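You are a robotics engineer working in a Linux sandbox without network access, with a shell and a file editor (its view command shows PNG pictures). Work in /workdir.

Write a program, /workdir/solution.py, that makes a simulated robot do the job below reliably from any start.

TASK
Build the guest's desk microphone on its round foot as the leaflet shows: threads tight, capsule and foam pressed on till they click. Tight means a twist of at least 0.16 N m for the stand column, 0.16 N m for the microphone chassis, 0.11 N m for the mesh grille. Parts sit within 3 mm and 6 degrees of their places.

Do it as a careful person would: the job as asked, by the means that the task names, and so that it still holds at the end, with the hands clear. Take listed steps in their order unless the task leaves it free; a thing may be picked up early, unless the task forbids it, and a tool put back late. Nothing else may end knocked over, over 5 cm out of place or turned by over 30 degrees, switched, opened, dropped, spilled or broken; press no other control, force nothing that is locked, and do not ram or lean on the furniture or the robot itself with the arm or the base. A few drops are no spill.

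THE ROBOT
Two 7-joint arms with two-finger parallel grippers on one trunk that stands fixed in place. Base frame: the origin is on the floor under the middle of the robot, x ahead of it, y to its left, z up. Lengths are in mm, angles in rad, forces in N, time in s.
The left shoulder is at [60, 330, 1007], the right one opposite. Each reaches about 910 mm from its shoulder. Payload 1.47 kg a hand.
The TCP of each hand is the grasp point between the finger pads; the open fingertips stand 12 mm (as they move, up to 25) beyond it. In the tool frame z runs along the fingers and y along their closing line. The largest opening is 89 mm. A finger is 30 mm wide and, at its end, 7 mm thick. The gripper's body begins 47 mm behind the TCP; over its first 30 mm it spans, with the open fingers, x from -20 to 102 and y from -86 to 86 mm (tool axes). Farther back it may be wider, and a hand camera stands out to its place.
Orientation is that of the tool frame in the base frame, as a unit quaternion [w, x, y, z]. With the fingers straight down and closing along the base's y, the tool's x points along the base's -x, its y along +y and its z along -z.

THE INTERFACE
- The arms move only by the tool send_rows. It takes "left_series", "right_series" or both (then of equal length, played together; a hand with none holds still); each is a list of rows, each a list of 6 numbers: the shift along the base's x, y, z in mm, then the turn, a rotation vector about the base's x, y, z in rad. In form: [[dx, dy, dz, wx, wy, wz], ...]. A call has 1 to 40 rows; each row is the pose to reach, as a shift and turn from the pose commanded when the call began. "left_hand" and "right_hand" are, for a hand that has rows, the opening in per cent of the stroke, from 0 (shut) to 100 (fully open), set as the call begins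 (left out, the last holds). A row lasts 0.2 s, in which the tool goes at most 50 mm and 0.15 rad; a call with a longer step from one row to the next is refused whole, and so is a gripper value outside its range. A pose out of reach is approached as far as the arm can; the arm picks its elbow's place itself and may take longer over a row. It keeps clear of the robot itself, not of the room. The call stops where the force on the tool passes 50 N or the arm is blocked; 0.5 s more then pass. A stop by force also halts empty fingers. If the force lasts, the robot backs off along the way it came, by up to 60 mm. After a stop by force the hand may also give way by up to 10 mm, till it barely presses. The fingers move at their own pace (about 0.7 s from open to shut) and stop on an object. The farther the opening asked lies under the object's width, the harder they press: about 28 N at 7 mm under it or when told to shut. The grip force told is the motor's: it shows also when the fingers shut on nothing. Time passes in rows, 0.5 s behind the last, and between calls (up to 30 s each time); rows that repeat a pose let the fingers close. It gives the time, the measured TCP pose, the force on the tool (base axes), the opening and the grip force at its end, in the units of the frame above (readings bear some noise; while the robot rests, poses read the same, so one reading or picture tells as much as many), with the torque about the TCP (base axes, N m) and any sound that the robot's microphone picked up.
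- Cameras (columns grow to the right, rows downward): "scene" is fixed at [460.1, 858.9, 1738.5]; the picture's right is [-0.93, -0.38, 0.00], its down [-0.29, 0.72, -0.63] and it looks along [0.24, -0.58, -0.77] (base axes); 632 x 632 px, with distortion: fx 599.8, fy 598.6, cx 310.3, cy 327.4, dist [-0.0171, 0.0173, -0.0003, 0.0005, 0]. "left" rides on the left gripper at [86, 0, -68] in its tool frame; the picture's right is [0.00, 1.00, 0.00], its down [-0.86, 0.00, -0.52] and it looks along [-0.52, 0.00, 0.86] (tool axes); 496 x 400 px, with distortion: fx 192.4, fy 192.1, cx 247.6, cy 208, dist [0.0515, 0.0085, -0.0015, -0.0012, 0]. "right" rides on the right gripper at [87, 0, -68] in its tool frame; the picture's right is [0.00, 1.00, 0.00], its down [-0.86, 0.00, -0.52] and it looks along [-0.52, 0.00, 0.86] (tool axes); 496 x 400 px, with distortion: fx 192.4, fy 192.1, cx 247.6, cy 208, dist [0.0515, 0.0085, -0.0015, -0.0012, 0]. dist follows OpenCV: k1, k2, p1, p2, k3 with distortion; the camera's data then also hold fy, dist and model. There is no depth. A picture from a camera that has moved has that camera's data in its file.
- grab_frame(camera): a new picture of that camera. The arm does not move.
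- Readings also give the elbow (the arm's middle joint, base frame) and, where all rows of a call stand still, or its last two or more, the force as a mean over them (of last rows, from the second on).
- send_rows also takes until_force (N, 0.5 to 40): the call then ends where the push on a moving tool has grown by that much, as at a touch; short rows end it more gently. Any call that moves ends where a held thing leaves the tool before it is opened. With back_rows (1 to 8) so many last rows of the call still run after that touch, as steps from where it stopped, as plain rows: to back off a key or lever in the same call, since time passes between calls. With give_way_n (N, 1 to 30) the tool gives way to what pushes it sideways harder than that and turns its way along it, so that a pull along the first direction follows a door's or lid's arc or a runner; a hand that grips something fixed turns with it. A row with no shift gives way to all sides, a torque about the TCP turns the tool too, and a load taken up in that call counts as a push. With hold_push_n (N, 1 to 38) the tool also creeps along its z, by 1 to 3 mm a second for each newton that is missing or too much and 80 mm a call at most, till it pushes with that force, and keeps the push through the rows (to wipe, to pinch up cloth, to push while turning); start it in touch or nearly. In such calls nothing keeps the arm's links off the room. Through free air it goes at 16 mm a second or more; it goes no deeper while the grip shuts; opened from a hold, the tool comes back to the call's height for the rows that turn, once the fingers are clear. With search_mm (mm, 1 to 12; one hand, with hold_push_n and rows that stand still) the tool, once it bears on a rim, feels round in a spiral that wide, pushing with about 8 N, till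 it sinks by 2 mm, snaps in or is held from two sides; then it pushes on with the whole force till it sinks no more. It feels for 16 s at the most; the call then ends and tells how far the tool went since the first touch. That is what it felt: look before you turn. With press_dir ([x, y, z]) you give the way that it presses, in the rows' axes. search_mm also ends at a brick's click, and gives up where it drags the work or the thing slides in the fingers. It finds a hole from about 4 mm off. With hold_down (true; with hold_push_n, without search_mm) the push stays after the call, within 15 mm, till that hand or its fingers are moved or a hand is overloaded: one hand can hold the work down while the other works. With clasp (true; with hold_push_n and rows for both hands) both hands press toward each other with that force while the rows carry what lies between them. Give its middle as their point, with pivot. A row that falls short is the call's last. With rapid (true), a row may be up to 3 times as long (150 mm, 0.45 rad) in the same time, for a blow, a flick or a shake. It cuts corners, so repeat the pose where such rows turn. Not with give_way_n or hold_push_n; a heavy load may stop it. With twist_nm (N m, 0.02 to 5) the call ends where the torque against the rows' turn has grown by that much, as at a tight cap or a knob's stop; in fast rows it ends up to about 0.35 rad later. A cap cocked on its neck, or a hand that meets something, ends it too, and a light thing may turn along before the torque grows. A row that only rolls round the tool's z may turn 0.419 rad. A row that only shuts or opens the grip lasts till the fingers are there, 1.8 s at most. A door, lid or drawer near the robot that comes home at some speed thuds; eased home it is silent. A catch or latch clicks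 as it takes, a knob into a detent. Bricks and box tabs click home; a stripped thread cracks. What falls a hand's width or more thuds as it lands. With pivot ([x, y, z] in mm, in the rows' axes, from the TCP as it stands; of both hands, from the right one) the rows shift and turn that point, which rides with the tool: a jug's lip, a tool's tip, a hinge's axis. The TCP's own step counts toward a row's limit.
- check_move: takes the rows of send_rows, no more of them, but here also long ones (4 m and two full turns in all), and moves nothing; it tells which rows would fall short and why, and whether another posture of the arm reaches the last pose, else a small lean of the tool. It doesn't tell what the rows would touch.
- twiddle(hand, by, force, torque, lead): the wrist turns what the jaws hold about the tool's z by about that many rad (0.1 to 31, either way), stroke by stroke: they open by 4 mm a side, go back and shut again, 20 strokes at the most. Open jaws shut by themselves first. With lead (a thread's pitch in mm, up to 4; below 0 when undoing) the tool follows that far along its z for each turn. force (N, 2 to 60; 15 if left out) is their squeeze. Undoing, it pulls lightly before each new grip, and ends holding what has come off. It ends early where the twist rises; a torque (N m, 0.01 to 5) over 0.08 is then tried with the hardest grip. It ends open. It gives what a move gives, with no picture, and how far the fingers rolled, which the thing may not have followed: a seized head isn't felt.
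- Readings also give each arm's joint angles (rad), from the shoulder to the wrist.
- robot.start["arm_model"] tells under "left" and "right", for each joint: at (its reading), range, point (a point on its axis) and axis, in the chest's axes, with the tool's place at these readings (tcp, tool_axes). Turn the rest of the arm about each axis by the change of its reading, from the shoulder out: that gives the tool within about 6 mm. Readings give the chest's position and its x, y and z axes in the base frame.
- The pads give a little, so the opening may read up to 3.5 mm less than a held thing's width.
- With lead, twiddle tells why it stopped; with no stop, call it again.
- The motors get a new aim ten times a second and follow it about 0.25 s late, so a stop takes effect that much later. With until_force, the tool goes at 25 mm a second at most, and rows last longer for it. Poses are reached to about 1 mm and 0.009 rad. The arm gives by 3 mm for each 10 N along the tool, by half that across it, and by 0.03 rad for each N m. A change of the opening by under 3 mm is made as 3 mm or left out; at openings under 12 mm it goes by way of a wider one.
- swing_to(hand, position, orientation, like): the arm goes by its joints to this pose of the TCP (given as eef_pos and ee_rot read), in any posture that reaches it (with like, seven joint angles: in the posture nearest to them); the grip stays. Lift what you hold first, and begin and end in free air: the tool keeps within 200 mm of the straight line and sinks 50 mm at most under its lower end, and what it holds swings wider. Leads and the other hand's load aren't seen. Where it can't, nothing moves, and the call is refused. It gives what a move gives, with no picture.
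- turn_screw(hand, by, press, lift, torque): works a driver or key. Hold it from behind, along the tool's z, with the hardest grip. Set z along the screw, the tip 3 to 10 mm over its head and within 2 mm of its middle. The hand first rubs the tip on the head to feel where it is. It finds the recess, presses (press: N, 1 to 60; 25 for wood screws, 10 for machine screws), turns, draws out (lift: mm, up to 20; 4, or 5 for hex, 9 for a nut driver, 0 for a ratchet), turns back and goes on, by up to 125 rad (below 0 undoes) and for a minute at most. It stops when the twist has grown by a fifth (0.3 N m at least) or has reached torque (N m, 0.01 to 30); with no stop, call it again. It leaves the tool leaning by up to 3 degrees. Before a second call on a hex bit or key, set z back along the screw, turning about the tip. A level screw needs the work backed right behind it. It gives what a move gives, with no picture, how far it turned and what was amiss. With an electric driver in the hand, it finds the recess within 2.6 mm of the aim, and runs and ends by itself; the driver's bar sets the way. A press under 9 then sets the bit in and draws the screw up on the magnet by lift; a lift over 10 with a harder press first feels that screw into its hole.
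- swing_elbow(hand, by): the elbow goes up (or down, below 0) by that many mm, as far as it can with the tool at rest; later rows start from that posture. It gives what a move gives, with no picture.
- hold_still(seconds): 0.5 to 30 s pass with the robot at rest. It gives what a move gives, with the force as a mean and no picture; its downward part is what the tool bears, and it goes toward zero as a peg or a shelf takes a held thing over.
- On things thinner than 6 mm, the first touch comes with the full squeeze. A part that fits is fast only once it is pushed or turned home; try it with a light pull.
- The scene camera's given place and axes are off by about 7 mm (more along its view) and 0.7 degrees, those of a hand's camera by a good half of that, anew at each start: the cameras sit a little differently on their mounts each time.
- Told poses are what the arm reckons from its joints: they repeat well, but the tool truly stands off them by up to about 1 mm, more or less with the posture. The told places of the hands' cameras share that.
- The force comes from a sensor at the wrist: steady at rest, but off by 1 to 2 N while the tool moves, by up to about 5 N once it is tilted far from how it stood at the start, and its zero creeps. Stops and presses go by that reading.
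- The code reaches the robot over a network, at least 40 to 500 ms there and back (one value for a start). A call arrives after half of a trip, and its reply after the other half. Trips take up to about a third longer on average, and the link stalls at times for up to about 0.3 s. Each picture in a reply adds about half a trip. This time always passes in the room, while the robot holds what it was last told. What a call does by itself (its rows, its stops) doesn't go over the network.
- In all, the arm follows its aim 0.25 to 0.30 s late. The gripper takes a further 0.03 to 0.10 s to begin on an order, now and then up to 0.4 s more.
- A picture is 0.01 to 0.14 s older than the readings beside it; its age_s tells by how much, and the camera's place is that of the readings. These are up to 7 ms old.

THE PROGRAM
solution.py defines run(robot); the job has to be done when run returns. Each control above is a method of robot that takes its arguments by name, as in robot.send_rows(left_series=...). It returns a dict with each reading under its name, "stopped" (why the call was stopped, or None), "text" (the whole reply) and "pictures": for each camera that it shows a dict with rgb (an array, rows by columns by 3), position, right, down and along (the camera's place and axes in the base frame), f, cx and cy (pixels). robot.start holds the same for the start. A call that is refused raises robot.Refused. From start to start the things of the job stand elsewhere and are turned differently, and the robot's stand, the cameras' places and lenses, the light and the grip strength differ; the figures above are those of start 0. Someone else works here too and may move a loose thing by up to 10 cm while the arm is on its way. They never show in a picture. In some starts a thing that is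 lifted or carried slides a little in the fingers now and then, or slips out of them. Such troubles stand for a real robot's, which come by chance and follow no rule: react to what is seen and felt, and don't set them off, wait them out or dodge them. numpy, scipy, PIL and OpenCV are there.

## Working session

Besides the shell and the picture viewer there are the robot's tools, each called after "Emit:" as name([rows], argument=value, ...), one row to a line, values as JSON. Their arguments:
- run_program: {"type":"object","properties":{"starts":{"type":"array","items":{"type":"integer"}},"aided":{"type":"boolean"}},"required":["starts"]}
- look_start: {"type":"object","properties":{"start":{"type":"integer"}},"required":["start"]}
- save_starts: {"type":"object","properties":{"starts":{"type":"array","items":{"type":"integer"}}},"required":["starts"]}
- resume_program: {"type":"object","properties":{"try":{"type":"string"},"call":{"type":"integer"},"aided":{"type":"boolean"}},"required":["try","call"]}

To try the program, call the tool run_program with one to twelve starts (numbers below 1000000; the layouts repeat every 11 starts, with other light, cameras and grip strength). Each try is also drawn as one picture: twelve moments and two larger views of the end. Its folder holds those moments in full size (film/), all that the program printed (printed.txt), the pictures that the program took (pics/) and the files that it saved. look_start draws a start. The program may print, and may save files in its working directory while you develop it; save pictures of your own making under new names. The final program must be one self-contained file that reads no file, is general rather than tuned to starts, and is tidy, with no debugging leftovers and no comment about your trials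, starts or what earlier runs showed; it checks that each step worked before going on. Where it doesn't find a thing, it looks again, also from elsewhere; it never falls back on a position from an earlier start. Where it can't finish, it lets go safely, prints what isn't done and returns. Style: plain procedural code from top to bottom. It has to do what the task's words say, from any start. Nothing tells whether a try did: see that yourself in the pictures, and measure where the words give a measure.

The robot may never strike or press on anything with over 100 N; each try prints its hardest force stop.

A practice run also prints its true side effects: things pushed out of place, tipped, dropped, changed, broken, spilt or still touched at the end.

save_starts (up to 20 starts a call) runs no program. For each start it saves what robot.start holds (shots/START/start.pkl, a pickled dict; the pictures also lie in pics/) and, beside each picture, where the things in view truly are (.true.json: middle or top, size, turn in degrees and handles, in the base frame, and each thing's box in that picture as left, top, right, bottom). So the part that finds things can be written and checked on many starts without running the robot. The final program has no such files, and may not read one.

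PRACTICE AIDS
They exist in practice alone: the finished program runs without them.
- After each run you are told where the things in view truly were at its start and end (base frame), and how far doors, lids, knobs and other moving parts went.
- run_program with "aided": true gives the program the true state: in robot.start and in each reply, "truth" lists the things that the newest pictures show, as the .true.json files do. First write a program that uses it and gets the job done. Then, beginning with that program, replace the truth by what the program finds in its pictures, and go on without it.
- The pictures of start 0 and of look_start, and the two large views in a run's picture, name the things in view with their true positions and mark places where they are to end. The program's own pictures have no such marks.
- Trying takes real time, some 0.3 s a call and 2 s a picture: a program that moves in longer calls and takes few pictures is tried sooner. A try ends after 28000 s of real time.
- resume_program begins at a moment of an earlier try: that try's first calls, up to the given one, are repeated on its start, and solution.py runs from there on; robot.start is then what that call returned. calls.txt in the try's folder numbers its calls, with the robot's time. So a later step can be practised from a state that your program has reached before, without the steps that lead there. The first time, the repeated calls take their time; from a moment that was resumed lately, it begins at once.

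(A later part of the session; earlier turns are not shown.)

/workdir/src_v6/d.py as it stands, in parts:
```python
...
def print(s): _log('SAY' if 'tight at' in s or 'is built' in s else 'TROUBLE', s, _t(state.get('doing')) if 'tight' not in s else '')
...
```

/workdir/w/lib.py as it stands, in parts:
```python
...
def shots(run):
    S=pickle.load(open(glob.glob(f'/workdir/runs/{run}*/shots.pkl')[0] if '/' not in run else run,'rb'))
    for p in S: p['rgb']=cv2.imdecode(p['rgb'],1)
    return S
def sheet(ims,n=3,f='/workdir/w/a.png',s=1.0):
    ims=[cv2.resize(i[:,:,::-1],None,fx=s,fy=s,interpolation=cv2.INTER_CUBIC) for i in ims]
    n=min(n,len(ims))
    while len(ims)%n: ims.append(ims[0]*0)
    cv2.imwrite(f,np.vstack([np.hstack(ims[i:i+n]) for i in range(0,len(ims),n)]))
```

```bash
cd /workdir; cat src/v.py src/f.py src/d.py
```

```text
# Seeing

def picture(hand):
    view = dict(state['robot'].grab_frame(camera=hand)['pictures'][hand])
    view.update(hand=hand, tcp=tcp(hand), axes=axes(hand), width=width(hand))
    return prepare(view)


def prepare(view):
    view['smooth'] = cv2.GaussianBlur(np.float32(view['rgb']), (0, 0), .8)
    slope = np.stack([cv2.Scharr(view['smooth'], -1, *d, scale=1 / 32) for d in ((1, 0), (0, 1))], -1)
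    size = np.linalg.norm(slope, axis=-1)
    slope = np.take_along_axis(slope, size.argmax(-1)[..., None, None], 2)[:, :, 0]
    view['slope'] = slope / (size.max(-1)[..., None] + 3)
    half, tip = view['width'] / 2, fingertip(view['width'])
    view['fingers'] = [block((-24, -54, -100), (24, 54, -45))]
    for side in (1, -1):
        view['fingers'] += [block((-16, side * (half - 1), -47), (16, side * (half + 15), tip + 1)),
                            block((-20, side * (half + 5), -80), (20, side * (half + 50), -12))]
    return view


def camera(view):
    """The camera's axes (as rows) and place, with the measured error of its mount taken out."""
    error = state['mount'][view['hand']]
    told = np.array([view['right'], view['down'], view['along']], float)
    return turned(error[3:]) @ told, view['position'] + error[:3] @ told


def project(view, points):
    turn, place = camera(view)
    x, y, depth = np.moveaxis((points - place) @ turn.T, -1, 0)
    x, y = np.where(depth > 5, [x, y] / np.maximum(depth, 5), 3).clip(-3, 3)
    k1, k2, p1, p2, k3 = view['dist']
    r = x * x + y * y
    gain = 1 + r * (k1 + r * (k2 + r * k3))
    gain = np.where(r < 4, gain, 3)
    u = x * gain + 2 * p1 * x * y + p2 * (r + 2 * x * x)
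    v = y * gain + p1 * (r + 2 * y * y) + 2 * p2 * x * y
    return np.stack([u * view['f'] + view['cx'], v * view['fy'] + view['cy']], -1)


def sample(image, pixels):
    flat = np.float32(pixels).reshape(-1, 2)
    grid = np.resize(flat, (len(flat) // 1000 + 1, 1000, 2))
    values = cv2.remap(image, grid, None, cv2.INTER_LINEAR).reshape(-1, *image.shape[2:])
    return values[:len(flat)].reshape(pixels.shape[:-1] + image.shape[2:])


def hidden(solids, points, eye):
    """Which points the solids hide from the eye."""
    blocked = np.zeros(len(points), bool)
    for solid in solids:
        start = (points - solid['at']) @ solid['turn']
        ray = (eye - points) @ solid['turn'] + 1e-9
        cuts = np.sort([(solid['low'] + .3 - start) / ray, (solid['high'] - .3 - start) / ray], 0)
        enter, leave = cuts[0].max(1).clip(0), cuts[1].min(1).clip(None, 1)
        hit = enter < leave
        if 'radii' in solid:
            nearest = -(start * ray)[:, :2].sum(1) / (ray[:, :2] ** 2).sum(1)
            radii = [np.linalg.norm((start + ray * t[:, None])[:, :2], axis=1) for t in (nearest.clip(enter, leave), enter, leave)]
            hit &= (radii[0] < min(solid['radii']) - .3) & (np.maximum(radii[1], radii[2]) > solid['bore'] + .3)
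        blocked |= hit
    return blocked


def outline(solids, eye, spacing=2.):
    """Points on the edges and contours that the eye sees, with their directions."""
    points, ways, circles = [], [], set()
    for solid in solids:
        low, high, lines, curves = solid['low'], solid['high'], [], []
        if 'radii' in solid:
            (below, above), bore = solid['radii'], solid['bore']
            for radius, level in (below, low[2]), (above, high[2]), (bore, low[2]), (bore, high[2]):
                if (radius, level + solid['at'][2]) in circles:
                    continue
                circles.add((radius, level + solid['at'][2]))
                angle = np.linspace(0, 2 * np.pi, int(2 * np.pi * radius / spacing), endpoint=False)
                c, s, zero = np.cos(angle), np.sin(angle), 0 * angle
                curves.append((np.c_[radius * c, radius * s, zero + level], np.c_[-s, c, zero]))
            x, y, z = (eye - solid['at']) @ solid['turn']
            cosine = (below + (above - below) * (z - low[2]) / (high[2] - low[2])) / (np.hypot(x, y) + 1e-9)
            for angle in np.arctan2(y, x) + np.arccos(cosine) * np.array([1, -1]) if abs(cosine) < 1 else ():
                out = np.array([np.cos(angle), np.sin(angle)])
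                lines.append((np.r_[below * out, low[2]], np.r_[above * out, high[2]]))
        else:
            corners = [np.where([k & 1, k & 2, k & 4], high, low) for k in range(8)]
            lines = [(corners[k], corners[k | bit]) for k in range(8) for bit in (1, 2, 4) if not k & bit]
        for a, b in lines:
            length = np.linalg.norm(b - a)
            steps = np.arange(spacing / 2, length, spacing)[:, None]
            curves.append((a + (b - a) * steps / length, (b - a) / length + 0 * steps))
        points += [p @ solid['turn'].T + solid['at'] for p, _ in curves]
        ways += [w @ solid['turn'].T for _, w in curves]
    points, ways = np.vstack(points), np.vstack(ways)
    seen = ~hidden(solids, points, eye)
    return points[seen], ways[seen]


def in_sight(view, points, others=()):
    eye, pixels = camera(view)[1], project(view, points)
    seen = ((pixels > 4) & (pixels < np.array(view['rgb'].shape[1::-1]) - 5)).all(-1)
    for solids, (turn, origin) in [(view['fingers'], (view['axes'], view['tcp'])), *others]:
        seen &= ~hidden(solids, (points - origin) @ turn, (eye - origin) @ turn)
    return seen


def edges(view, solids, place, others=()):
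    """The visible edge points of a thing in its own axes, and the normals of their pictures."""
    turn, origin = place
    eye = (camera(view)[1] - origin) @ turn
    points, ways = outline(solids, eye, np.linalg.norm(eye) / 100)
    seen = in_sight(view, points @ turn.T + origin, others)
    points, ways = points[seen], ways[seen]
    along = project(view, (points + ways * .5) @ turn.T + origin) - project(view, points @ turn.T + origin)
    return points, along[:, ::-1] * [1, -1] / (np.linalg.norm(along, axis=1, keepdims=True) + 1e-9)


def support(view, solids, place, shifts, others=()):
    """For each shift of the thing, the sum of the picture's agreement with its edges; and the number of edge points."""
    points, normals = edges(view, solids, place, others)
    slope = sample(view['slope'], project(view, points @ place[0].T + place[1] + shifts[:, None]))
    agreement = np.abs((slope * normals).sum(-1)) - np.abs(slope[..., 0] * normals[:, 1] - slope[..., 1] * normals[:, 0])
    return agreement.sum(-1), len(points)


def nearest_edges(view, pixels, normals, reach):
    """The strongest edge on each normal, as an offset in pixels and a weight."""
    steps = np.arange(-reach - 1, reach + 1.1, .5)
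    profile = sample(view['smooth'], pixels[:, None] + normals[:, None] * steps[:, None])
    rise = np.linalg.norm(profile[:, 2:] - profile[:, :-2], axis=-1)
    rise = cv2.blur(rise, (3, 1))
    peaks = (rise[:, 1:-1] >= rise[:, :-2]) & (rise[:, 1:-1] > rise[:, 2:])
    best = (rise[:, 1:-1] * peaks * np.exp(-.5 * (steps[2:-2] / reach) ** 2)).argmax(1)
    a, b, c = (rise[np.arange(len(best)), best + k] for k in range(3))
    offset = steps[best + 2] + (.25 * (c - a) / (2 * b - a - c + 1e-6)).clip(-.5, .5)
    return offset, peaks.any(1) * b ** 2 / (b ** 2 + 100)


def normal_equations(view, solids, place, reach, others=()):
    """Least squares of one picture's edges for the thing's place and the camera's mount."""
    points, normals = edges(view, solids, place, others)
    if len(points) < 5:
        return np.zeros((12, 12)), np.zeros(12)
    pixels = project(view, points @ place[0].T + place[1])
    offset, weight = nearest_edges(view, pixels, normals, reach)
    slopes, mount = [], state['mount'][view['hand']]
    for change in np.diag([.1, .1, .1, .001, .001, .001] * 2):
        turn, origin = shifted(place, change[:3], change[3:6])
        state['mount'][view['hand']] = mount + change[6:]
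        slopes.append(((project(view, points @ turn.T + origin) - pixels) * normals).sum(1) / change.sum())
    state['mount'][view['hand']] = mount
    slopes = np.array(slopes)
    weight = weight / (1 + (offset / (.35 * reach)) ** 2)
    return slopes * weight @ slopes.T, slopes * weight @ offset


def refine(views, solids, place, freedom, others=(), reaches=(3, 3, 2, 2, 1.5, 1.5)):
    """Fits a thing's edges to the pictures; freedom is how far it may shift and turn in its own axes."""
    stiffness, total = 1 / np.maximum(freedom, 1e-6) ** 2, np.zeros(6)
    for reach in reaches:
        sums = [normal_equations(view, solids, place, reach, others) for view in views]
        change = np.linalg.solve(sum(s[0][:6, :6] for s in sums) + np.diag(stiffness), sum(s[1][:6] for s in sums) - stiffness * total)
        place, total = shifted(place, change[:3], change[3:]), total + change
    return place


def agreement(views, solids, place, others=(), shifts=np.zeros((1, 3))):
    sums = [support(view, solids, place, shifts, others) for view in views]
    return sum(s[0] for s in sums) / (sum(s[1] for s in sums) + 10)


def level_grid(span_x, span_y, step):
    x, y = np.mgrid[-(span_x // step):span_x // step + 1, -(span_y // step):span_y // step + 1] * step
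    return np.c_[x.ravel(), y.ravel(), np.zeros(x.size)]


def fit_mount(views, solids, place, others=()):
    """Finds how the camera sits on its hand, and the foot's place, from pictures of the foot at several poses."""
    hand = views[0]['hand']
    state['mount'][hand] = np.zeros(6)
    layers = [level_grid(27, 27, 1.5) + z * UP for z in np.arange(-27, 27.1, 1.5)]
    layer = max(layers, key=lambda shifts: sum(agreement([view], solids, place, others, shifts).max() for view in views[::2]))
    seen = [layer[agreement([view], solids, place, others, layer).argmax()] for view in views]
    rows = [np.c_[np.eye(3)[:, :2], -camera(view)[0].T] for view in views]
    rough = np.linalg.lstsq(np.vstack(rows), np.hstack(seen), rcond=None)[0]
    place, total = (place[0], place[1] + np.r_[rough[:2], 0]), np.r_[np.zeros(6), rough[2:], np.zeros(3)]
    stiffness = 1 / np.array([50, 50, .1, 1e-6, 1e-6, .3, 3, 3, 3, .004, .004, .004]) ** 2
    for reach in (3, 3, 2, 2, 2, 1.5, 1.5, 1.5):
        state['mount'][hand] = total[6:]
        sums = [normal_equations(view, solids, place, reach, others) for view in views]
        change = np.linalg.solve(sum(s[0] for s in sums) + np.diag(stiffness), sum(s[1] for s in sums) - stiffness * total)
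        place, total = shifted(place, change[:3], change[3:6]), total + change
    state['mount'][hand] = total[6:]
    return place


# Finding

def filling(solids, count=70):
    """Points spread evenly through the solids."""
    points = []
    for solid in solids:
        reach = max(solid.get('radii', [1e3]))
        low, high = np.maximum(solid['low'], [-reach, -reach, -1e3]), np.minimum(solid['high'], [reach, reach, 1e3])
        inner = np.random.default_rng(0).uniform(low, high, (int(np.prod(high - low) ** .67) + 5, 3))
        if 'radii' in solid:
            radius = np.hypot(inner[:, 0], inner[:, 1])
            inner = inner[(radius < reach) & (radius >= solid['bore'])]
        points.append(inner @ solid['turn'].T + solid['at'])
    points = np.vstack(points)
    return points[np.linspace(0, len(points) - 1, count).astype(int)]


# The piece of each thing that has its look; hues as middle, spread and least saturation; the turn after which
# a part that is not round looks the same.
LOOK = dict(SHAPE, cube=[drum(26, 33, 36, bore=14)], mount=CORDS, capsule=SHAPE['capsule'][1:],
            screen=[drum(4, 24, 46), drum(1, 46, 100)], contacts=[block((-11, -1, 1.5), (11, 1, 6.5))])
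FILLING = {name: filling(solids) for name, solids in LOOK.items()}
HUE = dict(ring=(20, 11, .5), cube=(172, 18, .25), board=(135, 28, .25), sleeve=(221, 14, .45), capsule=(48, 13, .3),
           foam=(0, 10, .55), contacts=(75, 35, .2))
PERIOD = dict(cube=np.pi / 2, mount=np.pi / 2, chassis=np.pi, board=np.pi, screen=np.pi)
# The board and the screen lean in the slots that hold them on their trays.
LEAN = dict(board=(.05, 0, 0), screen=(0, .03, 0))


def likeness(view, name):
    """For each pixel, from 0 to 1, whether it has the look of that thing."""
    if name not in view:
        rgb = view['smooth'] / state['white'][view['hand']]
        grey = rgb.mean(-1) / np.percentile(rgb.mean(-1), 92)
        hue, saturation, _ = cv2.split(cv2.cvtColor(np.float32(rgb), cv2.COLOR_RGB2HSV))
        if name in HUE:
            middle, spread, least = HUE[name]
            like = (np.abs(wrap(hue - middle, 360)) < spread) & (saturation > least)
        elif name == 'tray':
            like = (grey > .7) & (saturation < .2)
        elif name == 'mount':
            like = cv2.morphologyEx(rgb @ [2, -1, -1] / (rgb.sum(-1) + 50), cv2.MORPH_TOPHAT, np.ones((11, 11))) * 12 - .3
        elif name == 'socket':
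            like = ((.55 - grey) * 5) * (saturation < .35)
        elif name == 'screen':
            like = (cv2.morphologyEx(grey, cv2.MORPH_BLACKHAT, np.ones((17, 17))) * 5 - .2) * (saturation < .35) * (grey < .55)
        elif name == 'grille':
            pits = cv2.morphologyEx(grey, cv2.MORPH_BLACKHAT, np.ones((7, 7)))
            like = cv2.blur(np.float32((pits > .05) & (saturation < .2)), (7, 7)) * 3
        else:
            soft = cv2.GaussianBlur(rgb, (0, 0), 1.2)
            warmth = 1.5 * (soft @ [1, 1, -2]) / (soft.sum(-1) + 50)
            like = ((warmth - .008) * 50) * (saturation < .22) * (grey > .3)
        view[name] = np.float32(like).clip(0, 1)
    return view[name]


def coverage(views, name, place, others=(), shifts=np.zeros((1, 3))):
    """For each shift of the thing, how much of it lies on pixels that have its look. The capsule's top may glare."""
    others = list(others) + [([drum(15.8, 28, 29)], place)] * (name == 'capsule')
    points, total, count = FILLING[name] @ place[0].T + place[1], np.zeros(len(shifts)), 3
    for view in views:
        seen = points[in_sight(view, points, others)]
        total, count = total + sample(likeness(view, name), project(view, seen + shifts[:, None])).sum(-1), count + len(seen)
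    return total / count


def best_place(views, name, places, shifts, others=()):
    scores = np.array([agreement(views, SHAPE[name], place, others, shifts) + .6 * coverage(views, name, place, others, shifts)
                       for place in places])
    which, where = np.unravel_index(scores.argmax(), scores.shape)
    return places[which][0], places[which][1] + shifts[where]


def fit_score(views, name, place, others=()):
    return agreement(views, SHAPE[name], place, others)[0] * coverage(views, name, place, others)[0]


def peaks(spots, heat, count):
    found, heat = [], heat.copy()
    least = max(.5 * heat.max(), .05)
    while len(found) < count and heat.max() > least:
        found.append(spots[heat.argmax()])
        heat[np.linalg.norm(spots - found[-1], axis=1) < 25] = -1
    return found


def find_tray(views, hand):
    """A tray is a light oblong with a darker desk all round it."""
    spots = level_grid(160, 200, 8) + [620, 300 * SIDE[hand], DESK + 4]
    border = np.array([(x, y, 0) for x in np.linspace(-1, 1, 9) for y in np.linspace(-1, 1, 7) if max(abs(x), abs(y)) == 1])
    best = (-np.inf, None)
    for yaw in np.radians(np.arange(-114, -65, 4)):
        inner, outer = ([sample(likeness(view, 'tray'), project(view, spots[:, None] + (border * size) @ turned((0, 0, yaw)).T))
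                         for view in views] for size in ((150, 100, 0), (170, 120, 0)))
        heat = np.mean(inner, (0, 2)) - np.mean(outer, (0, 2))
        if heat.max() > best[0]:
            best = (heat.max(), standing(*spots[heat.argmax(), :2], yaw, DESK))
    places = [shifted(best[1], z * UP, a * UP) for z in (-8, -4, 0, 4, 8) for a in (-.04, -.02, 0, .02, .04)]
    place = refine(views, SHAPE['tray'], best_place(views, 'tray', places, level_grid(10, 10, 2.5)), [5, 5, 5, 0, 0, .05])
    return place if best[0] > .25 else None


def floor_at(spot):
    for turn, origin in state['trays'].values():
        if (np.abs((spot - origin) @ turn)[:2] < (160, 110)).all():
            return TRAY
    return FOOT_TOP if state['foot'] and np.linalg.norm((state['foot'][1] - spot)[:2]) < 75 else DESK


def find_foot(views, middle, span):
    """The foot's place, looked for within span of the middle."""
    disc, shifts, place = SHAPE['foot'][:2], level_grid(span, span, 3), standing(*middle[:2], 0, DESK)
    shift = shifts[np.hstack([agreement(views, disc, place, (), some) for some in np.array_split(shifts, 10)]).argmax()]
    place = refine(views, disc, shifted(place, shift), [3, 3, 2, 0, 0, 0])
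    places = [shifted(place, turn=a * UP) for a in np.radians(np.arange(0, 360, 2))]
    place = max(places, key=lambda p: agreement(views, SHAPE['foot'][3:], p)[0]
                + np.mean([sample(likeness(view, 'socket'), project(view, p[1] + p[0] @ [60, 0, 32])) for view in views]))
    place = refine(views, SHAPE['foot'], place, [3, 3, 2, 0, 0, .1])
    return (place[0], np.r_[place[1][:2], DESK]) if agreement(views, SHAPE['foot'], place)[0] > .35 else None


def find_standing(views, name, spots):
    """How well a standing part fits near these spots, and its best place there."""
    others = things(name) + [([drum(2000, 0, 15)], standing(0, 0))] * (name == 'board')
    spots = np.c_[spots[:, :2], np.full(len(spots), TRAY)]
    for solids, place in things(name, 'foot'):
        spots = spots[np.min([distance(solids, place, spots + z * UP) for z in (5, 35)], 0) > 5]
    weights = [in_sight(view, spots + FILLING[name].mean(0), others) for view in views]
    heat = sum(weight * sample(likeness(view, name), project(view, spots[:, None] + FILLING[name][::2])).mean(-1)
               for view, weight in zip(views, weights)) / (np.sum(weights, 0) + .2)
    lean = np.array(LEAN.get(name, (0, 0, 0)))
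    best = (0., None)
    for spot in peaks(spots, heat, 3):
        places = [shifted(standing(*spot[:2], yaw, floor_at(spot)), turn=side * lean)
                  for yaw in np.arange(0, PERIOD.get(name, .1), .131) for side in ((-1, 0, 1) if name in LEAN else [0])]
        place = best_place(views, name, places, level_grid(12, 12, 2), others)
        place = best_place(views, name, [place], level_grid(5, 5, .7), others)
        place = refine(views, SHAPE[name], place, [2, 2, .3, *(lean[:2] + lean.max()) / 2, .1 * (name in PERIOD)], others)
        best = max(best, (fit_score(views, name, place, others), place), key=lambda found: found[0])
    return best


def lies(place):
    return place[0][2, 2] < .5


def find_fallen_board(views, spots, way=np.zeros(3)):
    """How well the board fits lying near these spots, flat or propped up at one end, and its best place there.

    Where its contacts do not show, its upper end is taken to point this way."""
    others, spots, best = things('board'), np.c_[spots[:, :2], np.full(len(spots), TRAY + 3)], (0., None)
    heat = np.max([sample(likeness(view, 'board'), project(view, spots[:, None] + level_grid(20, 20, 8))).mean(-1) for view in views], 0)
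    for spot in peaks(spots, heat, 3):
        middles = [shifted(standing(*spot[:2], yaw, floor_at(spot) + 1 + 27 * abs(slope)), turn=(np.pi / 2 + slope, 0, 0))
                   for yaw in np.arange(0, np.pi, .131) for slope in (-.26, 0, .26)]
        place = best_place(views, 'board', [shifted(middle, -27 * UP) for middle in middles], level_grid(20, 20, 2), others)
        for _ in range(2):
            place = refine(views, SHAPE['board'], place, [3, 3, 3, .1, .1, .1], others)
        ends = place, shifted(place, 54 * UP, (0, np.pi, 0))
        place = max(ends, key=lambda end: coverage(views, 'contacts', end, others)[0] + .1 * end[0][:, 2] @ way)
        best = max(best, (fit_score(views, 'board', place, others), place), key=lambda found: found[0])
    return best


def find_part(views, name, spots, expected=None):
    """How well a part fits near these spots, and its best place there. The thin board may have fallen over."""
    if expected:
        return find_fallen_board(views, spots, expected[0][:, 2]) if lies(expected) else find_standing(views, name, spots)
    score, place = find_fallen_board(views, spots) if name == 'board' else (0, None)
    return max(find_standing(views, name, spots), (score - .15, place), key=lambda found: found[0])


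# ---- debug wrapper (not part of the final program)
import pickle, time, copy, traceback, sys
np.set_printoptions(precision=1, suppress=True, linewidth=250)
SH, TR, LOG, SNAP, NC, LAST = [], {}, [], {}, [0], [0]
HELP = False
def _log(*a): LOG.append('%4d %5.0f ' % (NC[0], state['reply']['time_s']) + ' '.join(str(round(x, 2)) if isinstance(x, float) else str(x) for x in a))
def _truth(r):
    for t in r.get('truth') or []:
        n = t['name'].split()[-1]; TR['foam' if n == 'windscreen' else n] = t
def _st(): return copy.deepcopy({k: v for k, v in state.items() if k not in ('robot', 'reply')})
def _t(n):
    if n not in TR or 'foot' not in TR: return ''
    t, f = TR[n], TR['foot']
    return '<%s %d %d z%d y%d t%d>' % (n, t['centre'][0] - f['centre'][0] * (n != 'foot'), t['centre'][1] - f['centre'][1] * (n != 'foot'), t['foot_top_z'][0], t['yaw'], t['tilt'])
def _err(n, pl):
    if pl is None or n not in TR: return np.full(4, np.nan)
    t = TR[n]; c = pl[1] + pl[0][:, 2] * (PART[n]['height'] / 2 if n in PART else 22)
    return np.r_[c - t['centre'], np.degrees(wrap(heading(pl) - np.radians(t['yaw']), PERIOD.get(n, 2 * np.pi))) if n in PERIOD or n == 'foot' else 0]
class Proxy:
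    def __init__(self, robot): self.r, self.start, self.Refused = robot, robot.start, robot.Refused; _truth(robot.start)
    def __getattr__(self, k):
        def call(**kw):
            r = getattr(self.r, k)(**kw); NC[0] += 1; _truth(r)
            if k != 'grab_frame':
                h = kw.get('hand') or ('left' if 'left_series' in kw else 'right')
                ex = [l[:40] if 'changed by as much' in l else l[:200] for l in r['text'].split('\n') if not l.startswith(('time_s', 'left_', 'right_', 'chest', 'left joints', 'right joints'))]
                names = [f.name for f in traceback.extract_stack()[:-1] if f.name not in ('w', 'send', 'run', 'build', '<module>', '_run_code', '_run_module_as_main')][-3:]
                n = state['held']['name'] if state['held'] else state.get('doing')
                _log('   .', '/'.join(names), h[0], len(kw.get(h + '_series', [])), np.array(r[h + '_eef_pos']), 'F', np.array(r[h + '_ft_force']), r[h + '_torque'][2], 'w', r[h + '_grip_width'], 'q', np.array(r[h + '_joint angles'][4:]), _t(n), _t('mount') + _t('column') if n == 'chassis' and 'tighten' in names and len(kw[h + '_series']) == 1 else '', ex or '')
            return r
        return call
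def _wrap(name, after=None, before=None):
    f = globals()[name]
    def w(*a, **k):
        if before: before(*a)
        r = f(*a, **k)
        o = after(r, *a) if after else None
        return r if o is None else o
    globals()[name] = w
def _pic(v, h):
    p = {k: x for k, x in v.items() if k not in ('smooth', 'slope', 'fingers')}; p['rgb'] = cv2.imencode('.png', p['rgb'])[1]
    names = [f.name for f in traceback.extract_stack()[:-1] if f.name not in ('w', '_pic')]
    SH.append(dict(p, tag=names[-1], call=NC[0], truth=dict(TR), state=_st())); v['n'] = len(SH) - 1; LAST[0] = v
def _fp(r, views, n, spots, *a):
    e = _err(n, r[1]); bad = not np.linalg.norm(e[:3]) < (12 if len(views) > 2 else 3) or abs(e[3]) > 6 or r[0] < SEEN
    _log('find', n, [v['n'] for v in views], float(r[0]), e, 'BAD' if bad and n in TR else '')
    if bad and HELP and n in TR and TR[n]['tilt'] < 5: return 1., standing(*TR[n]['centre'][:2], np.radians(TR[n]['yaw']), TR[n]['foot_top_z'][0])
def _begin(n):
    state['doing'] = n; SNAP[NC[0]] = _st(); _log('=====', n)
_wrap('picture', _pic); _wrap('find_part', _fp)
_wrap('find_foot', lambda r, v, *a: _log('foot', [x['n'] for x in v], _err('foot', r)))
_wrap('calibrate', lambda r, h: _log('cal', h, state['mount'][h][:3], _err('foot', state['foot']), _t('foot')))
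_wrap('look_at_work', lambda r, v, *a: _log('work', [x['n'] for x in v], state['foot'][1], _err('foot', state['foot'])))
_wrap('take_hold', lambda r, h, n, p: _log('hold', n, width(h), pose(h)[3:], state['held']['place'][1], _err(n, held_place(h))))
_wrap('look_at_held', lambda r, h, v: _log('held', v['n'], state['held']['place'][1], _err(state['held']['name'], held_place(h))))
_wrap('look_at_plug', lambda r, h, o: _log('plug', state['held']['place'][1], held_place(h)[1] - seat('screen')[1], held_place(h)[0][:2, 2] * 57.3, _err('screen', held_place(h))))
_wrap('lower', lambda r, h, n: _log('lowered', held_place(h)[1] - seat(n)[1], _t(n), state['clicked']))
_wrap('look_at_seat', lambda r, h, n: _log('seated', len(SH) - 1, r and np.array([r[1][2] - PART[n]['seat'], 57.3 * wrap(heading(r) - heading(seat(n))), 100 * fit_score(LAST, n, r, things(n))]), _t(n), state['clicked']))
_wrap('look_at_screen', lambda r, h, o: _log('lean', len(SH) - 1, r[0][:2, 2] * 114, _t('screen')))
_wrap('tighten', lambda r, h, n: _log('tight', n, _t(n), _t('foot'), _t('column'), _t('mount')))
_wrap('fit', None, _begin)
_print = print
def print(s): _log('SAY' if 'tight at' in s or 'is built' in s else 'TROUBLE', s, _t(state.get('doing')) if 'tight' not in s else '')
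_run = run
def run(robot):
    try: _run(Proxy(robot))
    except Exception: LOG.append(traceback.format_exc()); _print('crash')
    finally:
        _log('end', *[_t(n) for n in ['foot', *PART]], 'cpu', round(time.process_time()))
        pickle.dump(SH, open('shots.pkl', 'wb')); pickle.dump(SNAP, open('snap.pkl', 'wb')); open('log.txt', 'w').write('\n'.join(LOG) + '\n')
```

```bash
cd /workdir; grep -n "===== screen" runs/037_start71/log.txt; awk '/===== screen/{f=1} f' runs/037_start71/log.txt | head -70 | cut -c1-200; cat w/lib.py w/dv.py w/mkr.py
```

```text
472: 413   702 ===== screen
 413   702 ===== screen
 414   702    . push_foot_back/travel/move r 24 [443.5  51.4 817. ] F [ 0.2 -0.7 -0.6] 0.02 w 59.5 q [ 0.8  0.6 -2.8] <screen 159 187 z752 y-86 t3>  
 415   708    . fit_screen/push_foot_back/move r 5 [472.1  51.8 778.1] F [ 0.2 -0.9 -0.5] 0.04 w 59.5 q [ 0.9  0.5 -2.9] <screen 159 187 z752 y-86 t3>  
 416   710    . fit_screen/push_foot_back/nudge r 32 [622.8  55.3 776.5] F [-10.6  -0.9   1.5] -0.01 w 60.8 q [ 0.9  0.7 -2.9] <screen 30 184 z752 y-86 t3>  
 417   717    . fit_screen/push_foot_back/nudge r 3 [588.5  51.6 787.9] F [ 0.3 -0.9 -0.9] 0.02 w 59.5 q [ 0.9  0.7 -2.9] <screen 30 184 z752 y-86 t3>  
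 418   718    . withdraw/travel/move r 24 [ 429.8 -330.  1000.3] F [-0.2 -0.8 -0.8] 0.01 w 59.5 q [ 0.9  1.5 -0.8] <screen 30 184 z752 y-86 t3>  
 419   724    . look_at_socket/travel/move r 12 [ 703.4 -132.6  849.8] F [-0.3 -0.8 -0.1] -0.03 w 59.5 q [ 1.5  1.5 -2. ] <screen 30 184 z752 y-86 t3>  
 420   727 work [71] [714.9  55.8 750. ] [ 0.9  0.8  0.  -0.1]
 421   727    . pick_up_screen/travel/move l 6 [629.9 335.1 984. ] F [ 0.   0.  -0.5] 0.01 w 60.2 q [-0.7  0.5 -0.3] <screen 30 184 z752 y-86 t3>  
 423   730    . pick_up_screen/travel/move l 5 [ 629.2  238.  1008.5] F [ 0.5 -0.6 -0.5] 0.06 w 60.2 q [-0.5  0.5  0.5] <screen 30 184 z752 y-86 t3>  
 424   732 find screen [72, 73] 0.36 [ 1.4 -2.1 -0.3 -2.5] 
 425   732    . pick_up_screen/travel/move l 5 [643.9 343.4 983.9] F [-0.1 -0.5 -0.1] 0.04 w 60.2 q [-0.7  0.6 -0.3] <screen 30 184 z752 y-86 t3>  
 427   738    . pick_up_screen/travel/move l 5 [ 643.6  250.4 1008.6] F [-0.3 -0.2 -0.9] 0.01 w 60.2 q [-0.5  0.5  0.5] <screen 30 184 z752 y-86 t3>  
 428   740 find screen [74, 75] 0.35 [-0.9 -0.7 -0.  -3.5] 
 429   740    . fit_screen/pick_up_screen/move l 2 [ 708.3  235.7 1018.1] F [ 0.4 -0.3  0.2] 0.02 w 40.0 q [-0.7  0.9  0.6] <screen 30 184 z752 y-86 t3>  
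 430   745    . pick_up_screen/descend/move l 11 [728.2 238.9 972.4] F [ 0.4 -0.4 -0.2] 0.03 w 40.0 q [-0.8  0.8  0.6] <screen 30 184 z752 y-86 t3>  
 431   749    . descend/settle/nudge l 1 [728.8 237.1 972.3] F [ 0.  -0.6 -0.1] 0.04 w 40.0 q [-0.8  0.8  0.6] <screen 30 184 z752 y-86 t3>  
 432   750    . pick_up_screen/take_hold/grip l 1 [728.8 236.8 972.3] F [-0.2 -0.6 -0.1] 0.06 w 9.0 q [-0.8  0.8  0.6] <screen 30 182 z753 y-90 t2>  
 432   751 hold screen 9.0 [0.  0.4] [-80.9   0.  203.1] [-3.4  0.6  0.   0.4]
 433   751    . fit_screen/pick_up_screen/nudge l 12 [ 729.3  236.3 1026.4] F [ 0.1 -0.6 -3.8] 0.03 w 9.3 q [-0.7  1.   0.6] <screen 31 181 z807 y-89 t2>  
 434   754    . fit_screen/plug_in/move l 27 [ 699.7   -8.4 1026.9] F [-5.2 -1.3 -2.6] 0.33 w 9.6 q [-0.9  1.2  0.9] <screen -29 -65 z805 y-89 t21>  
 435   760    . look_at_socket/travel/move r 1 [ 706.  -128.9  850.3] F [-0.1 -1.  -0.6] 0.0 w 59.5 q [ 1.5  1.5 -2. ] <screen -29 -65 z805 y-89 t21>  
 437   761    . look_at_socket/travel/move r 6 [620.1 -87.1 850.2] F [ 0.6 -3.1  0.1] 0.07 w 59.2 q [ 1.8  0.7 -1.6] <screen -30 -62 z803 y-90 t22>  
 438   764 work [76, 77] [715.   55.3 750. ] [ 1.   0.3  0.  -0.1]
 438   764 plug [-88.4  17.4 203. ] [-16.3 -18.9  33.4] [3.7 4.5] [21.9 -8.7 -6.1  0.3]
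 439   764    . fit_screen/plug_in/move l 5 [ 702.    11.3 1024.4] F [-4.6 -1.7 -4.1] 0.22 w 9.6 q [-0.9  1.1  0.9] <screen -28 -46 z803 y-90 t23>  
 440   767    . look_at_socket/travel/move r 1 [619.6 -85.7 849.9] F [-0.3 -1.1 -0.7] 0.05 w 59.5 q [ 1.8  0.7 -1.6] <screen -28 -46 z803 y-90 t23>  
 442   768    . look_at_socket/travel/move r 6 [ 705.7 -128.   850.6] F [-0.6 -0.4 -0.5] -0.06 w 59.5 q [ 1.6  1.5 -2. ] <screen -28 -46 z803 y-90 t23>  
 443   770 work [78, 79] [714.9  55.1 750. ] [ 0.9  0.1  0.  -0.1]
 443   770 plug [-101.4   34.8  193.3] [-15.9 -20.6  36.8] [ 4.6 10.2] [ 22.  -14.2  -4.4  -0.3]
 444   770    . fit_screen/plug_in/move l 4 [ 701.    26.1 1022. ] F [ 0.1 -6.5 -3.7] -0.06 w 9.3 q [-1.  1.  1.] <screen -35 -32 z800 y-91 t20>  
 445   774    . look_at_socket/travel/move r 1 [ 706.6 -129.6  850.2] F [-0.2 -1.2 -0.4] -0.02 w 59.5 q [ 1.6  1.5 -2. ] <screen -35 -31 z800 y-91 t20>  
 447   775    . look_at_socket/travel/move r 6 [618.5 -85.5 849.3] F [-0.3 -0.9 -0.6] 0.04 w 59.5 q [ 1.8  0.7 -1.6] <screen -35 -31 z800 y-91 t20>  
 448   777 work [80, 81] [727.7  58.1 750. ] [ 0.7  1.1 -1.  -0.6]
 448   777 plug [-111.5   31.6  183.7] [-28.9  -3.4  37.2] [2.9 7.8] [ 21.3 -15.3  -0.   -0.8]
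 449   777    . fit_screen/plug_in/move l 3 [ 715.3   26.5 1017.1] F [ 1.7 -6.5 -2.2] -0.17 w 9.3 q [-1.1  1.   1.2] <screen -37 -37 z794 y-81 t17>  
 450   782    . plug_in/lower/move l 2 [ 714.2   25.6 1013.2] F [ 0.9 -8.5  0.4] -0.19 w 9.0 q [-1.1  1.   1.2] <screen -37 -38 z791 y-81 t17>  
 451   783    . lower/settle/nudge l 1 [ 713.4   26.9 1013.3] F [ 1.5 -8.4  0. ] -0.18 w 9.0 q [-1.1  1.   1.2] <screen -37 -37 z791 y-81 t17>  
 452   784    . lower/settle/nudge l 1 [ 712.8   27.7 1013.7] F [ 2.1 -8.5 -0.2] -0.21 w 9.3 q [-1.1  1.   1.2] <screen -38 -36 z791 y-81 t17>  
 453   785    . lower/settle/nudge l 1 [ 712.7   27.7 1013.7] F [ 2.1 -8.3 -0.1] -0.22 w 9.3 q [-1.1  1.   1.2] <screen -38 -36 z791 y-81 t17>  
 454   786    . plug_in/lower/nudge l 6 [ 711.5   22.5 1009.7] F [-0.5 -4.  -2.1] -0.11 w 9.0 q [-1.1  1.   1.2] <screen -38 -40 z787 y-81 t16>  ['stopped in row 4 (left hand): the force ']
 455   787    . plug_in/lower/nudge l 1 [ 711.7   22.5 1012.5] F [-0.1 -4.9 -4.5] -0.12 w 9.0 q [-1.1  1.   1.2] <screen -39 -40 z790 y-81 t16>  
 456   788    . lower/settle/nudge l 1 [ 711.1   24.9 1013.5] F [ 1.8 -6.5 -4.2] -0.09 w 9.3 q [-1.1  1.   1.2] <screen -39 -38 z791 y-81 t16>  
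 457   789    . lower/settle/nudge l 1 [ 711.    26.3 1014.2] F [ 1.2 -6.8 -3.4] -0.11 w 9.3 q [-1.1  1.   1.2] <screen -39 -38 z791 y-81 t16>  
 458   790    . lower/settle/nudge l 1 [ 710.9   27.3 1014.4] F [ 1.1 -7.1 -3.6] -0.12 w 9.3 q [-1.1  1.   1.2] <screen -38 -37 z792 y-81 t16>  
 459   791    . plug_in/lower/nudge l 7 [ 710.2   23.1 1015. ] F [ 0.8 -3.1 -2.2] -0.08 w 9.3 q [-1.1  1.   1.2] <screen -39 -40 z792 y-82 t16>  ['stopped in row 3 (left hand): the force ']
 460   792    . plug_in/lower/nudge l 1 [ 710.3   23.  1020. ] F [ 1.  -3.7 -2.4] -0.11 w 9.3 q [-1.1  1.   1.2] <screen -39 -39 z797 y-82 t16>  
 461   793    . lower/settle/nudge l 1 [ 711.4   23.5 1020.7] F [-1.5 -6.2 -1.7] -0.11 w 9.3 q [-1.1  1.   1.2] <screen -38 -39 z798 y-82 t16>  
 462   794    . lower/settle/nudge l 1 [ 712.6   25.  1021.4] F [-1.3 -6.7 -1.3] -0.15 w 9.3 q [-1.1  1.   1.2] <screen -37 -38 z799 y-82 t16>  
 463   795    . lower/settle/nudge l 1 [ 713.3   26.7 1021.9] F [-1.4 -6.9 -0.9] -0.15 w 9.3 q [-1.1  1.   1.2] <screen -36 -37 z799 y-82 t16>  
 464   796    . plug_in/lower/nudge l 9 [ 713.7   24.3 1011.4] F [ 1.2 -3.7 -1.6] -0.07 w 9.3 q [-1.1  1.   1.2] <screen -35 -39 z789 y-83 t16>  ['stopped in row 6 (left hand): the force ']
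 465   798    . plug_in/lower/nudge l 1 [ 714.1   24.5 1015.2] F [ 0.9 -3.6 -2.1] -0.06 w 9.3 q [-1.1  1.   1.2] <screen -35 -38 z793 y-83 t16>  
 466   799    . lower/settle/nudge l 1 [ 711.9   27.  1016.7] F [ 2.2 -6.2 -1.3] -0.17 w 9.3 q [-1.1  0.9  1.2] <screen -37 -36 z794 y-83 t16>  
 467   800    . lower/settle/nudge l 1 [ 711.1   27.8 1017. ] F [ 2.1 -6.3 -0.5] -0.18 w 9.3 q [-1.1  0.9  1.2] <screen -37 -37 z794 y-83 t16>  
 468   801    . lower/settle/nudge l 1 [ 710.8   28.8 1017.2] F [ 1.1 -6.7 -1.1] -0.16 w 9.3 q [-1.1  0.9  1.2] <screen -37 -36 z795 y-83 t16>  
 469   802    . plug_in/lower/nudge l 7 [ 709.4   25.9 1010.5] F [-0.6 -2.8 -2.1] -0.11 w 9.0 q [-1.1  0.9  1.2] <screen -40 -37 z788 y-84 t16>  ['heard: pop', 'stopped in row 4 (left hand): the force
 470   803    . plug_in/lower/nudge l 1 [ 710.    26.  1016.6] F [ 0.  -3.1 -1.4] -0.06 w 9.0 q [-1.1  0.9  1.2] <screen -39 -37 z794 y-84 t15>  
 471   804    . lower/settle/nudge l 1 [ 708.9   27.3 1017.3] F [ 2.5 -6.  -1.4] -0.26 w 9.0 q [-1.1  0.9  1.2] <screen -39 -37 z795 y-84 t15>  
 472   805    . lower/settle/nudge l 1 [ 708.8   27.6 1017.3] F [ 1.9 -6.6 -0.9] -0.29 w 9.0 q [-1.1  0.9  1.2] <screen -40 -37 z795 y-84 t15>  
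 473   806    . lower/settle/nudge l 1 [ 708.9   28.9 1017.6] F [ 1.3 -7.2 -0.7] -0.25 w 9.0 q [-1.1  0.9  1.2] <screen -40 -36 z795 y-84 t15>  
 474   807    . plug_in/lower/nudge l 8 [ 708.3   26.4 1010.2] F [ 0.2 -2.9 -2.1] -0.05 w 9.0 q [-1.1  0.9  1.2] <screen -40 -37 z788 y-85 t15>  ['stopped in row 5 (left hand): the force ']
 475   809    . plug_in/lower/nudge l 1 [ 708.3   26.4 1015.7] F [ 1.2 -2.7 -1.9] -0.12 w 9.0 q [-1.1  0.9  1.2] <screen -40 -37 z793 y-85 t15>  
 476   810    . lower/settle/nudge l 1 [ 707.    27.  1016.2] F [ 2.  -5.5 -2. ] -0.2 w 9.0 q [-1.1  0.9  1.2] <screen -41 -37 z794 y-85 t15>  
 477   811    . lower/settle/nudge l 1 [ 706.7   27.3 1016.3] F [ 2.  -6.2 -1.7] -0.23 w 9.0 q [-1.1  0.9  1.2] <screen -41 -37 z794 y-85 t15>  
 478   812    . lower/settle/nudge l 1 [ 706.4   28.7 1017.1] F [ 1.3 -6.7 -1.6] -0.26 w 9.0 q [-1.1  0.9  1.2] <screen -41 -36 z794 y-85 t15>  
 479   813    . plug_in/lower/nudge l 8 [ 706.1   26.9 1009.9] F [-0.3 -2.3 -1.9] -0.01 w 9.0 q [-1.1  0.9  1.2] <screen -41 -37 z787 y-85 t14>  ['stopped in row 5 (left hand): the force ']
 480   814    . plug_in/lower/nudge l 1 [ 705.7   27.  1015.2] F [ 0.2 -1.6 -1.9] 0.01 w 9.0 q [-1.1  0.9  1.2] <screen -41 -37 z793 y-85 t14>  
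 481   815    . lower/settle/nudge l 1 [ 705.7   27.3 1015.2] F [ 0.2 -3.4 -1.7] -0.06 w 9.3 q [-1.1  0.9  1.2] <screen -41 -37 z793 y-86 t14>  
 482   816    . lower/settle/nudge l 1 [ 705.7   27.3 1015.2] F [ 0.4 -3.8 -1.7] -0.07 w 9.3 q [-1.1  0.9  1.2] <screen -41 -37 z793 y-86 t14>  
 483   817    . lower/settle/nudge l 1 [ 705.7   27.6 1015.3] F [-1.1 -4.9 -1.7] -0.09 w 9.3 q [-1.1  0.9  1.2] <screen -41 -37 z793 y-86 t15>  
import numpy as np, cv2, pickle, json, glob, os
from scipy.spatial.transform import Rotation as Rot
def K(p): return np.array([[p['f'],0,p['cx']],[0,p.get('fy',p['f']),p['cy']],[0,0,1.]])
def Rc(p): return np.array([p['right'],p['down'],p['along']],float)
def proj(p,X):
    X=np.atleast_2d(np.asarray(X,float)); c=(X-np.asarray(p['position']))@Rc(p).T
    x=c[:,0]/c[:,2]; y=c[:,1]/c[:,2]; k1,k2,p1,p2,k3=p['dist']; r=x*x+y*y
    s=1+k1*r+k2*r*r+k3*r**3
    u=x*s+2*p1*x*y+p2*(r+2*x*x); v=y*s+p1*(r+2*y*y)+2*p2*x*y
    return np.c_[u*p['f']+p['cx'],v*p['fy']+p['cy']]
def ray(p,uv):
    uv=np.asarray(uv,float).reshape(-1,1,2)
    n=cv2.undistortPointsIter(uv,K(p),np.asarray(p['dist'],float),None,None,(3,50,1e-9)).reshape(-1,2)
    d=np.c_[n,np.ones(len(n))]@Rc(p); return d/np.linalg.norm(d,axis=1,keepdims=True)
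def onz(p,uv,z):
    d=ray(p,uv); o=np.asarray(p['position'],float); return o+d*((z-o[2])/d[:,2])[:,None]
def tri(obs):
    A=np.zeros((3,3));b=np.zeros(3)
    for p,uv in obs:
        d=ray(p,uv)[0]; M=np.eye(3)-np.outer(d,d); A+=M; b+=M@np.asarray(p['position'])
    return np.linalg.solve(A,b)
def start(i): return pickle.load(open(f'/workdir/shots/{i}/start.pkl','rb'))
def loadpic(f):
    p=json.load(open(f[:-4]+'.json')); p['rgb']=cv2.imread(f)[:,:,::-1].copy()
    for k in ('position','right','down','along','dist'): p[k]=np.array(p[k],float)
    return p
def shots(run):
    S=pickle.load(open(glob.glob(f'/workdir/runs/{run}*/shots.pkl')[0] if '/' not in run else run,'rb'))
    for p in S: p['rgb']=cv2.imdecode(p['rgb'],1)
    return S
def sheet(ims,n=3,f='/workdir/w/a.png',s=1.0):
    ims=[cv2.resize(i[:,:,::-1],None,fx=s,fy=s,interpolation=cv2.INTER_CUBIC) for i in ims]
    n=min(n,len(ims))
    while len(ims)%n: ims.append(ims[0]*0)
    cv2.imwrite(f,np.vstack([np.hstack(ims[i:i+n]) for i in range(0,len(ims),n)]))
from lib import *
import sys, time, copy
np.set_printoptions(precision=2,suppress=True,linewidth=200)
for f in ('m','v','f','s'): exec(open(f'/workdir/src/{f}.py').read())
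OLD=['015_start24']+[f'016_start{i}' for i in (22,23,25,26,27,28,29,30,31,32)]
def runs(*pre): return [os.path.basename(d) for p in pre for d in sorted(glob.glob(f'/workdir/runs/{p}*')) if os.path.exists(d+'/shots.pkl')]
def reset(): state.update(mount={h:np.zeros(6) for h in SIDE},white={h:np.ones(3) for h in SIDE},trays={},foot=None,loose={},built=[],held=None,far=2000.,spin={})
reset()
def use(p): state.update(copy.deepcopy(p['state'])); return prepare(p)
def tplace(p,n):
    t=p['truth'][n]; return standing(*t['centre'][:2],np.radians(t['yaw']),t['foot_top_z'][0])
def err(p,n,pl):
    if pl is None or n not in p['truth']: return np.full(4,np.nan)
    t=p['truth'][n]; c=pl[1]+pl[0][:,2]*(PART[n]['height']/2 if n in PART else 22)
    return np.r_[c-t['centre'],np.degrees(wrap(heading(pl)-np.radians(t['yaw']),PERIOD.get(n,2*np.pi))) if n in PERIOD or n=='foot' else 0]
def draw(p,items,half=60,s=3,c=None):
    P=[project(p,edges(p,SHAPE[n] if isinstance(n,str) else n,pl)[0]@pl[0].T+pl[1]) for n,pl in items if pl]
    if c is None: c=((P[0].min(0)+P[0].max(0))/2) if len(P[0]) else np.array([248,200])
    M=np.array([[s,0,-(c[0]-half)*s],[0,s,-(c[1]-half)*s]],float)
    im=cv2.warpAffine(p['rgb'],M,(int(2*half*s),int(2*half*s)),flags=cv2.INTER_CUBIC)
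    for q in np.vstack(P):
        u,v=np.round(M@[*q,1]).astype(int)
        if 0<=u<im.shape[1] and 0<=v<im.shape[0]: im[v:v+2,u:u+2]=(255,0,255)
    return im
import sys,pickle,base64,re
run,part=sys.argv[1:3]
log=open(f'/workdir/runs/{run}/log.txt').read()
call=int(re.search(r'^ *(\d+) +\d+ ===== '+part,log,re.M)[1])
st=pickle.load(open(f'/workdir/runs/{run}/snap.pkl','rb'))[call]
src=''.join(open(f'/workdir/src/{f}.py').read() for f in 'mvfsd')
src+='\nimport base64\nST=pickle.loads(base64.b64decode(%r))\nFROM=%r\n'%(base64.b64encode(pickle.dumps(st)),part)
import os
src+='LOST=%r\n'%bool(os.environ.get('LOST'))
src+='''
def rest():
    working = PART[FROM]['hand']
    for name, part in list(PART.items())[list(PART).index(FROM):]:
        if part['hand'] != working:
            withdraw(working); working = part['hand']
        fit(name)
    withdraw(working)
def build():
    state.update(ST)
    if LOST: state['loose'][FROM] = None
    rest()
'''
if len(sys.argv)>3: src+=open(sys.argv[3]).read()
open('/workdir/solution.py','w').write(src); print('call',call)
```

```bash
cd /workdir/w; cat > t1.py <<'E'
from dv import *
S=shots('037_start71')
sheet([S[i]['rgb'] for i in (71,74,75,76,77,78)],3)
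for i in (76,77): print(S[i]['truth']['screen'], S[i]['truth']['foot']['centre'])
E
python3 t1.py; grep -h "plug_in/move l 2[0-9]" ../runs/037_*/log.txt | cut -c1-160
```

```text
{'name': 'pop screen', 'centre': [685.0, -10.0, 925.0], 'size': [14.0, 76.0, 228.0], 'yaw': -89.0, 'tilt': 21, 'foot_top_z': [805.0, 1045.0]} [714.0, 55.0, 772.0]
{'name': 'pop screen', 'centre': [684.0, -6.0, 923.0], 'size': [14.0, 76.0, 228.0], 'yaw': -90.0, 'tilt': 22, 'foot_top_z': [803.0, 1043.0]} [714.0, 55.0, 772.0]
 507   808    . fit_screen/plug_in/move l 29 [ 601.   -15.5 1027.6] F [-0.4 -0.1  0.3] -0.06 w 9.1 q [-0.8  1.   1. ] <screen -1 -65 z804 y-91 t0>  
 904  1402    . fit_screen/plug_in/move l 25 [ 656.3  -62.4 1025.7] F [ 0.5  0.7 -1. ] -0.04 w 9.2 q [0.4 1.  0.5] <screen 1 -61 z808 y-89 t0>  
 466   808    . fit_screen/plug_in/move l 27 [ 652.1  -10.1 1027.2] F [ 1.6 -0.6  0.1] 0.02 w 8.7 q [-0.8  1.1  1. ] <screen 2 -62 z809 y-90 t0>  
 460   846    . fit_screen/plug_in/move l 27 [ 696.5 -118.9 1024.2] F [-0.1  0.4 -1.1] -0.04 w 8.7 q [-0.9  1.1  1.1] <screen 1 -62 z809 y-89 t0>  
 447   726    . fit_screen/plug_in/move l 24 [ 604.8  -13.  1027.6] F [0.1 0.9 0.1] -0.06 w 9.1 q [0.6 0.9 0.2] <screen 0 -61 z810 y-91 t0>  
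 473   717    . fit_screen/plug_in/move l 25 [ 652.2 -115.6 1025.8] F [-0.9 -0.1  0.4] 0.01 w 9.2 q [0.7 1.2 0.4] <screen -2 -60 z809 y-90 t0>  
 474   790    . fit_screen/plug_in/move l 26 [ 706.2  -59.6 1027.6] F [ 0.  -0.5 -0.3] 0.01 w 9.1 q [-1.   1.3  0.9] <screen 0 -62 z809 y-90 t0>  
 438   724    . fit_screen/plug_in/move l 26 [ 608.4  -61.4 1026.3] F [-0.4  0.  -0.7] 0.02 w 8.8 q [0.1 0.9 0.6] <screen 1 -62 z808 y-91 t0>  
 475   736    . fit_screen/plug_in/move l 26 [ 655.1  -66.7 1026.2] F [0.3 0.7 0. ] -0.05 w 8.8 q [-0.7  1.2  1. ] <screen 2 -61 z808 y-90 t0>  
 434   754    . fit_screen/plug_in/move l 27 [ 699.7   -8.4 1026.9] F [-5.2 -1.3 -2.6] 0.33 w 9.6 q [-0.9  1.2  0.9] <screen -29 -65 z805 y-89 t21>  
```

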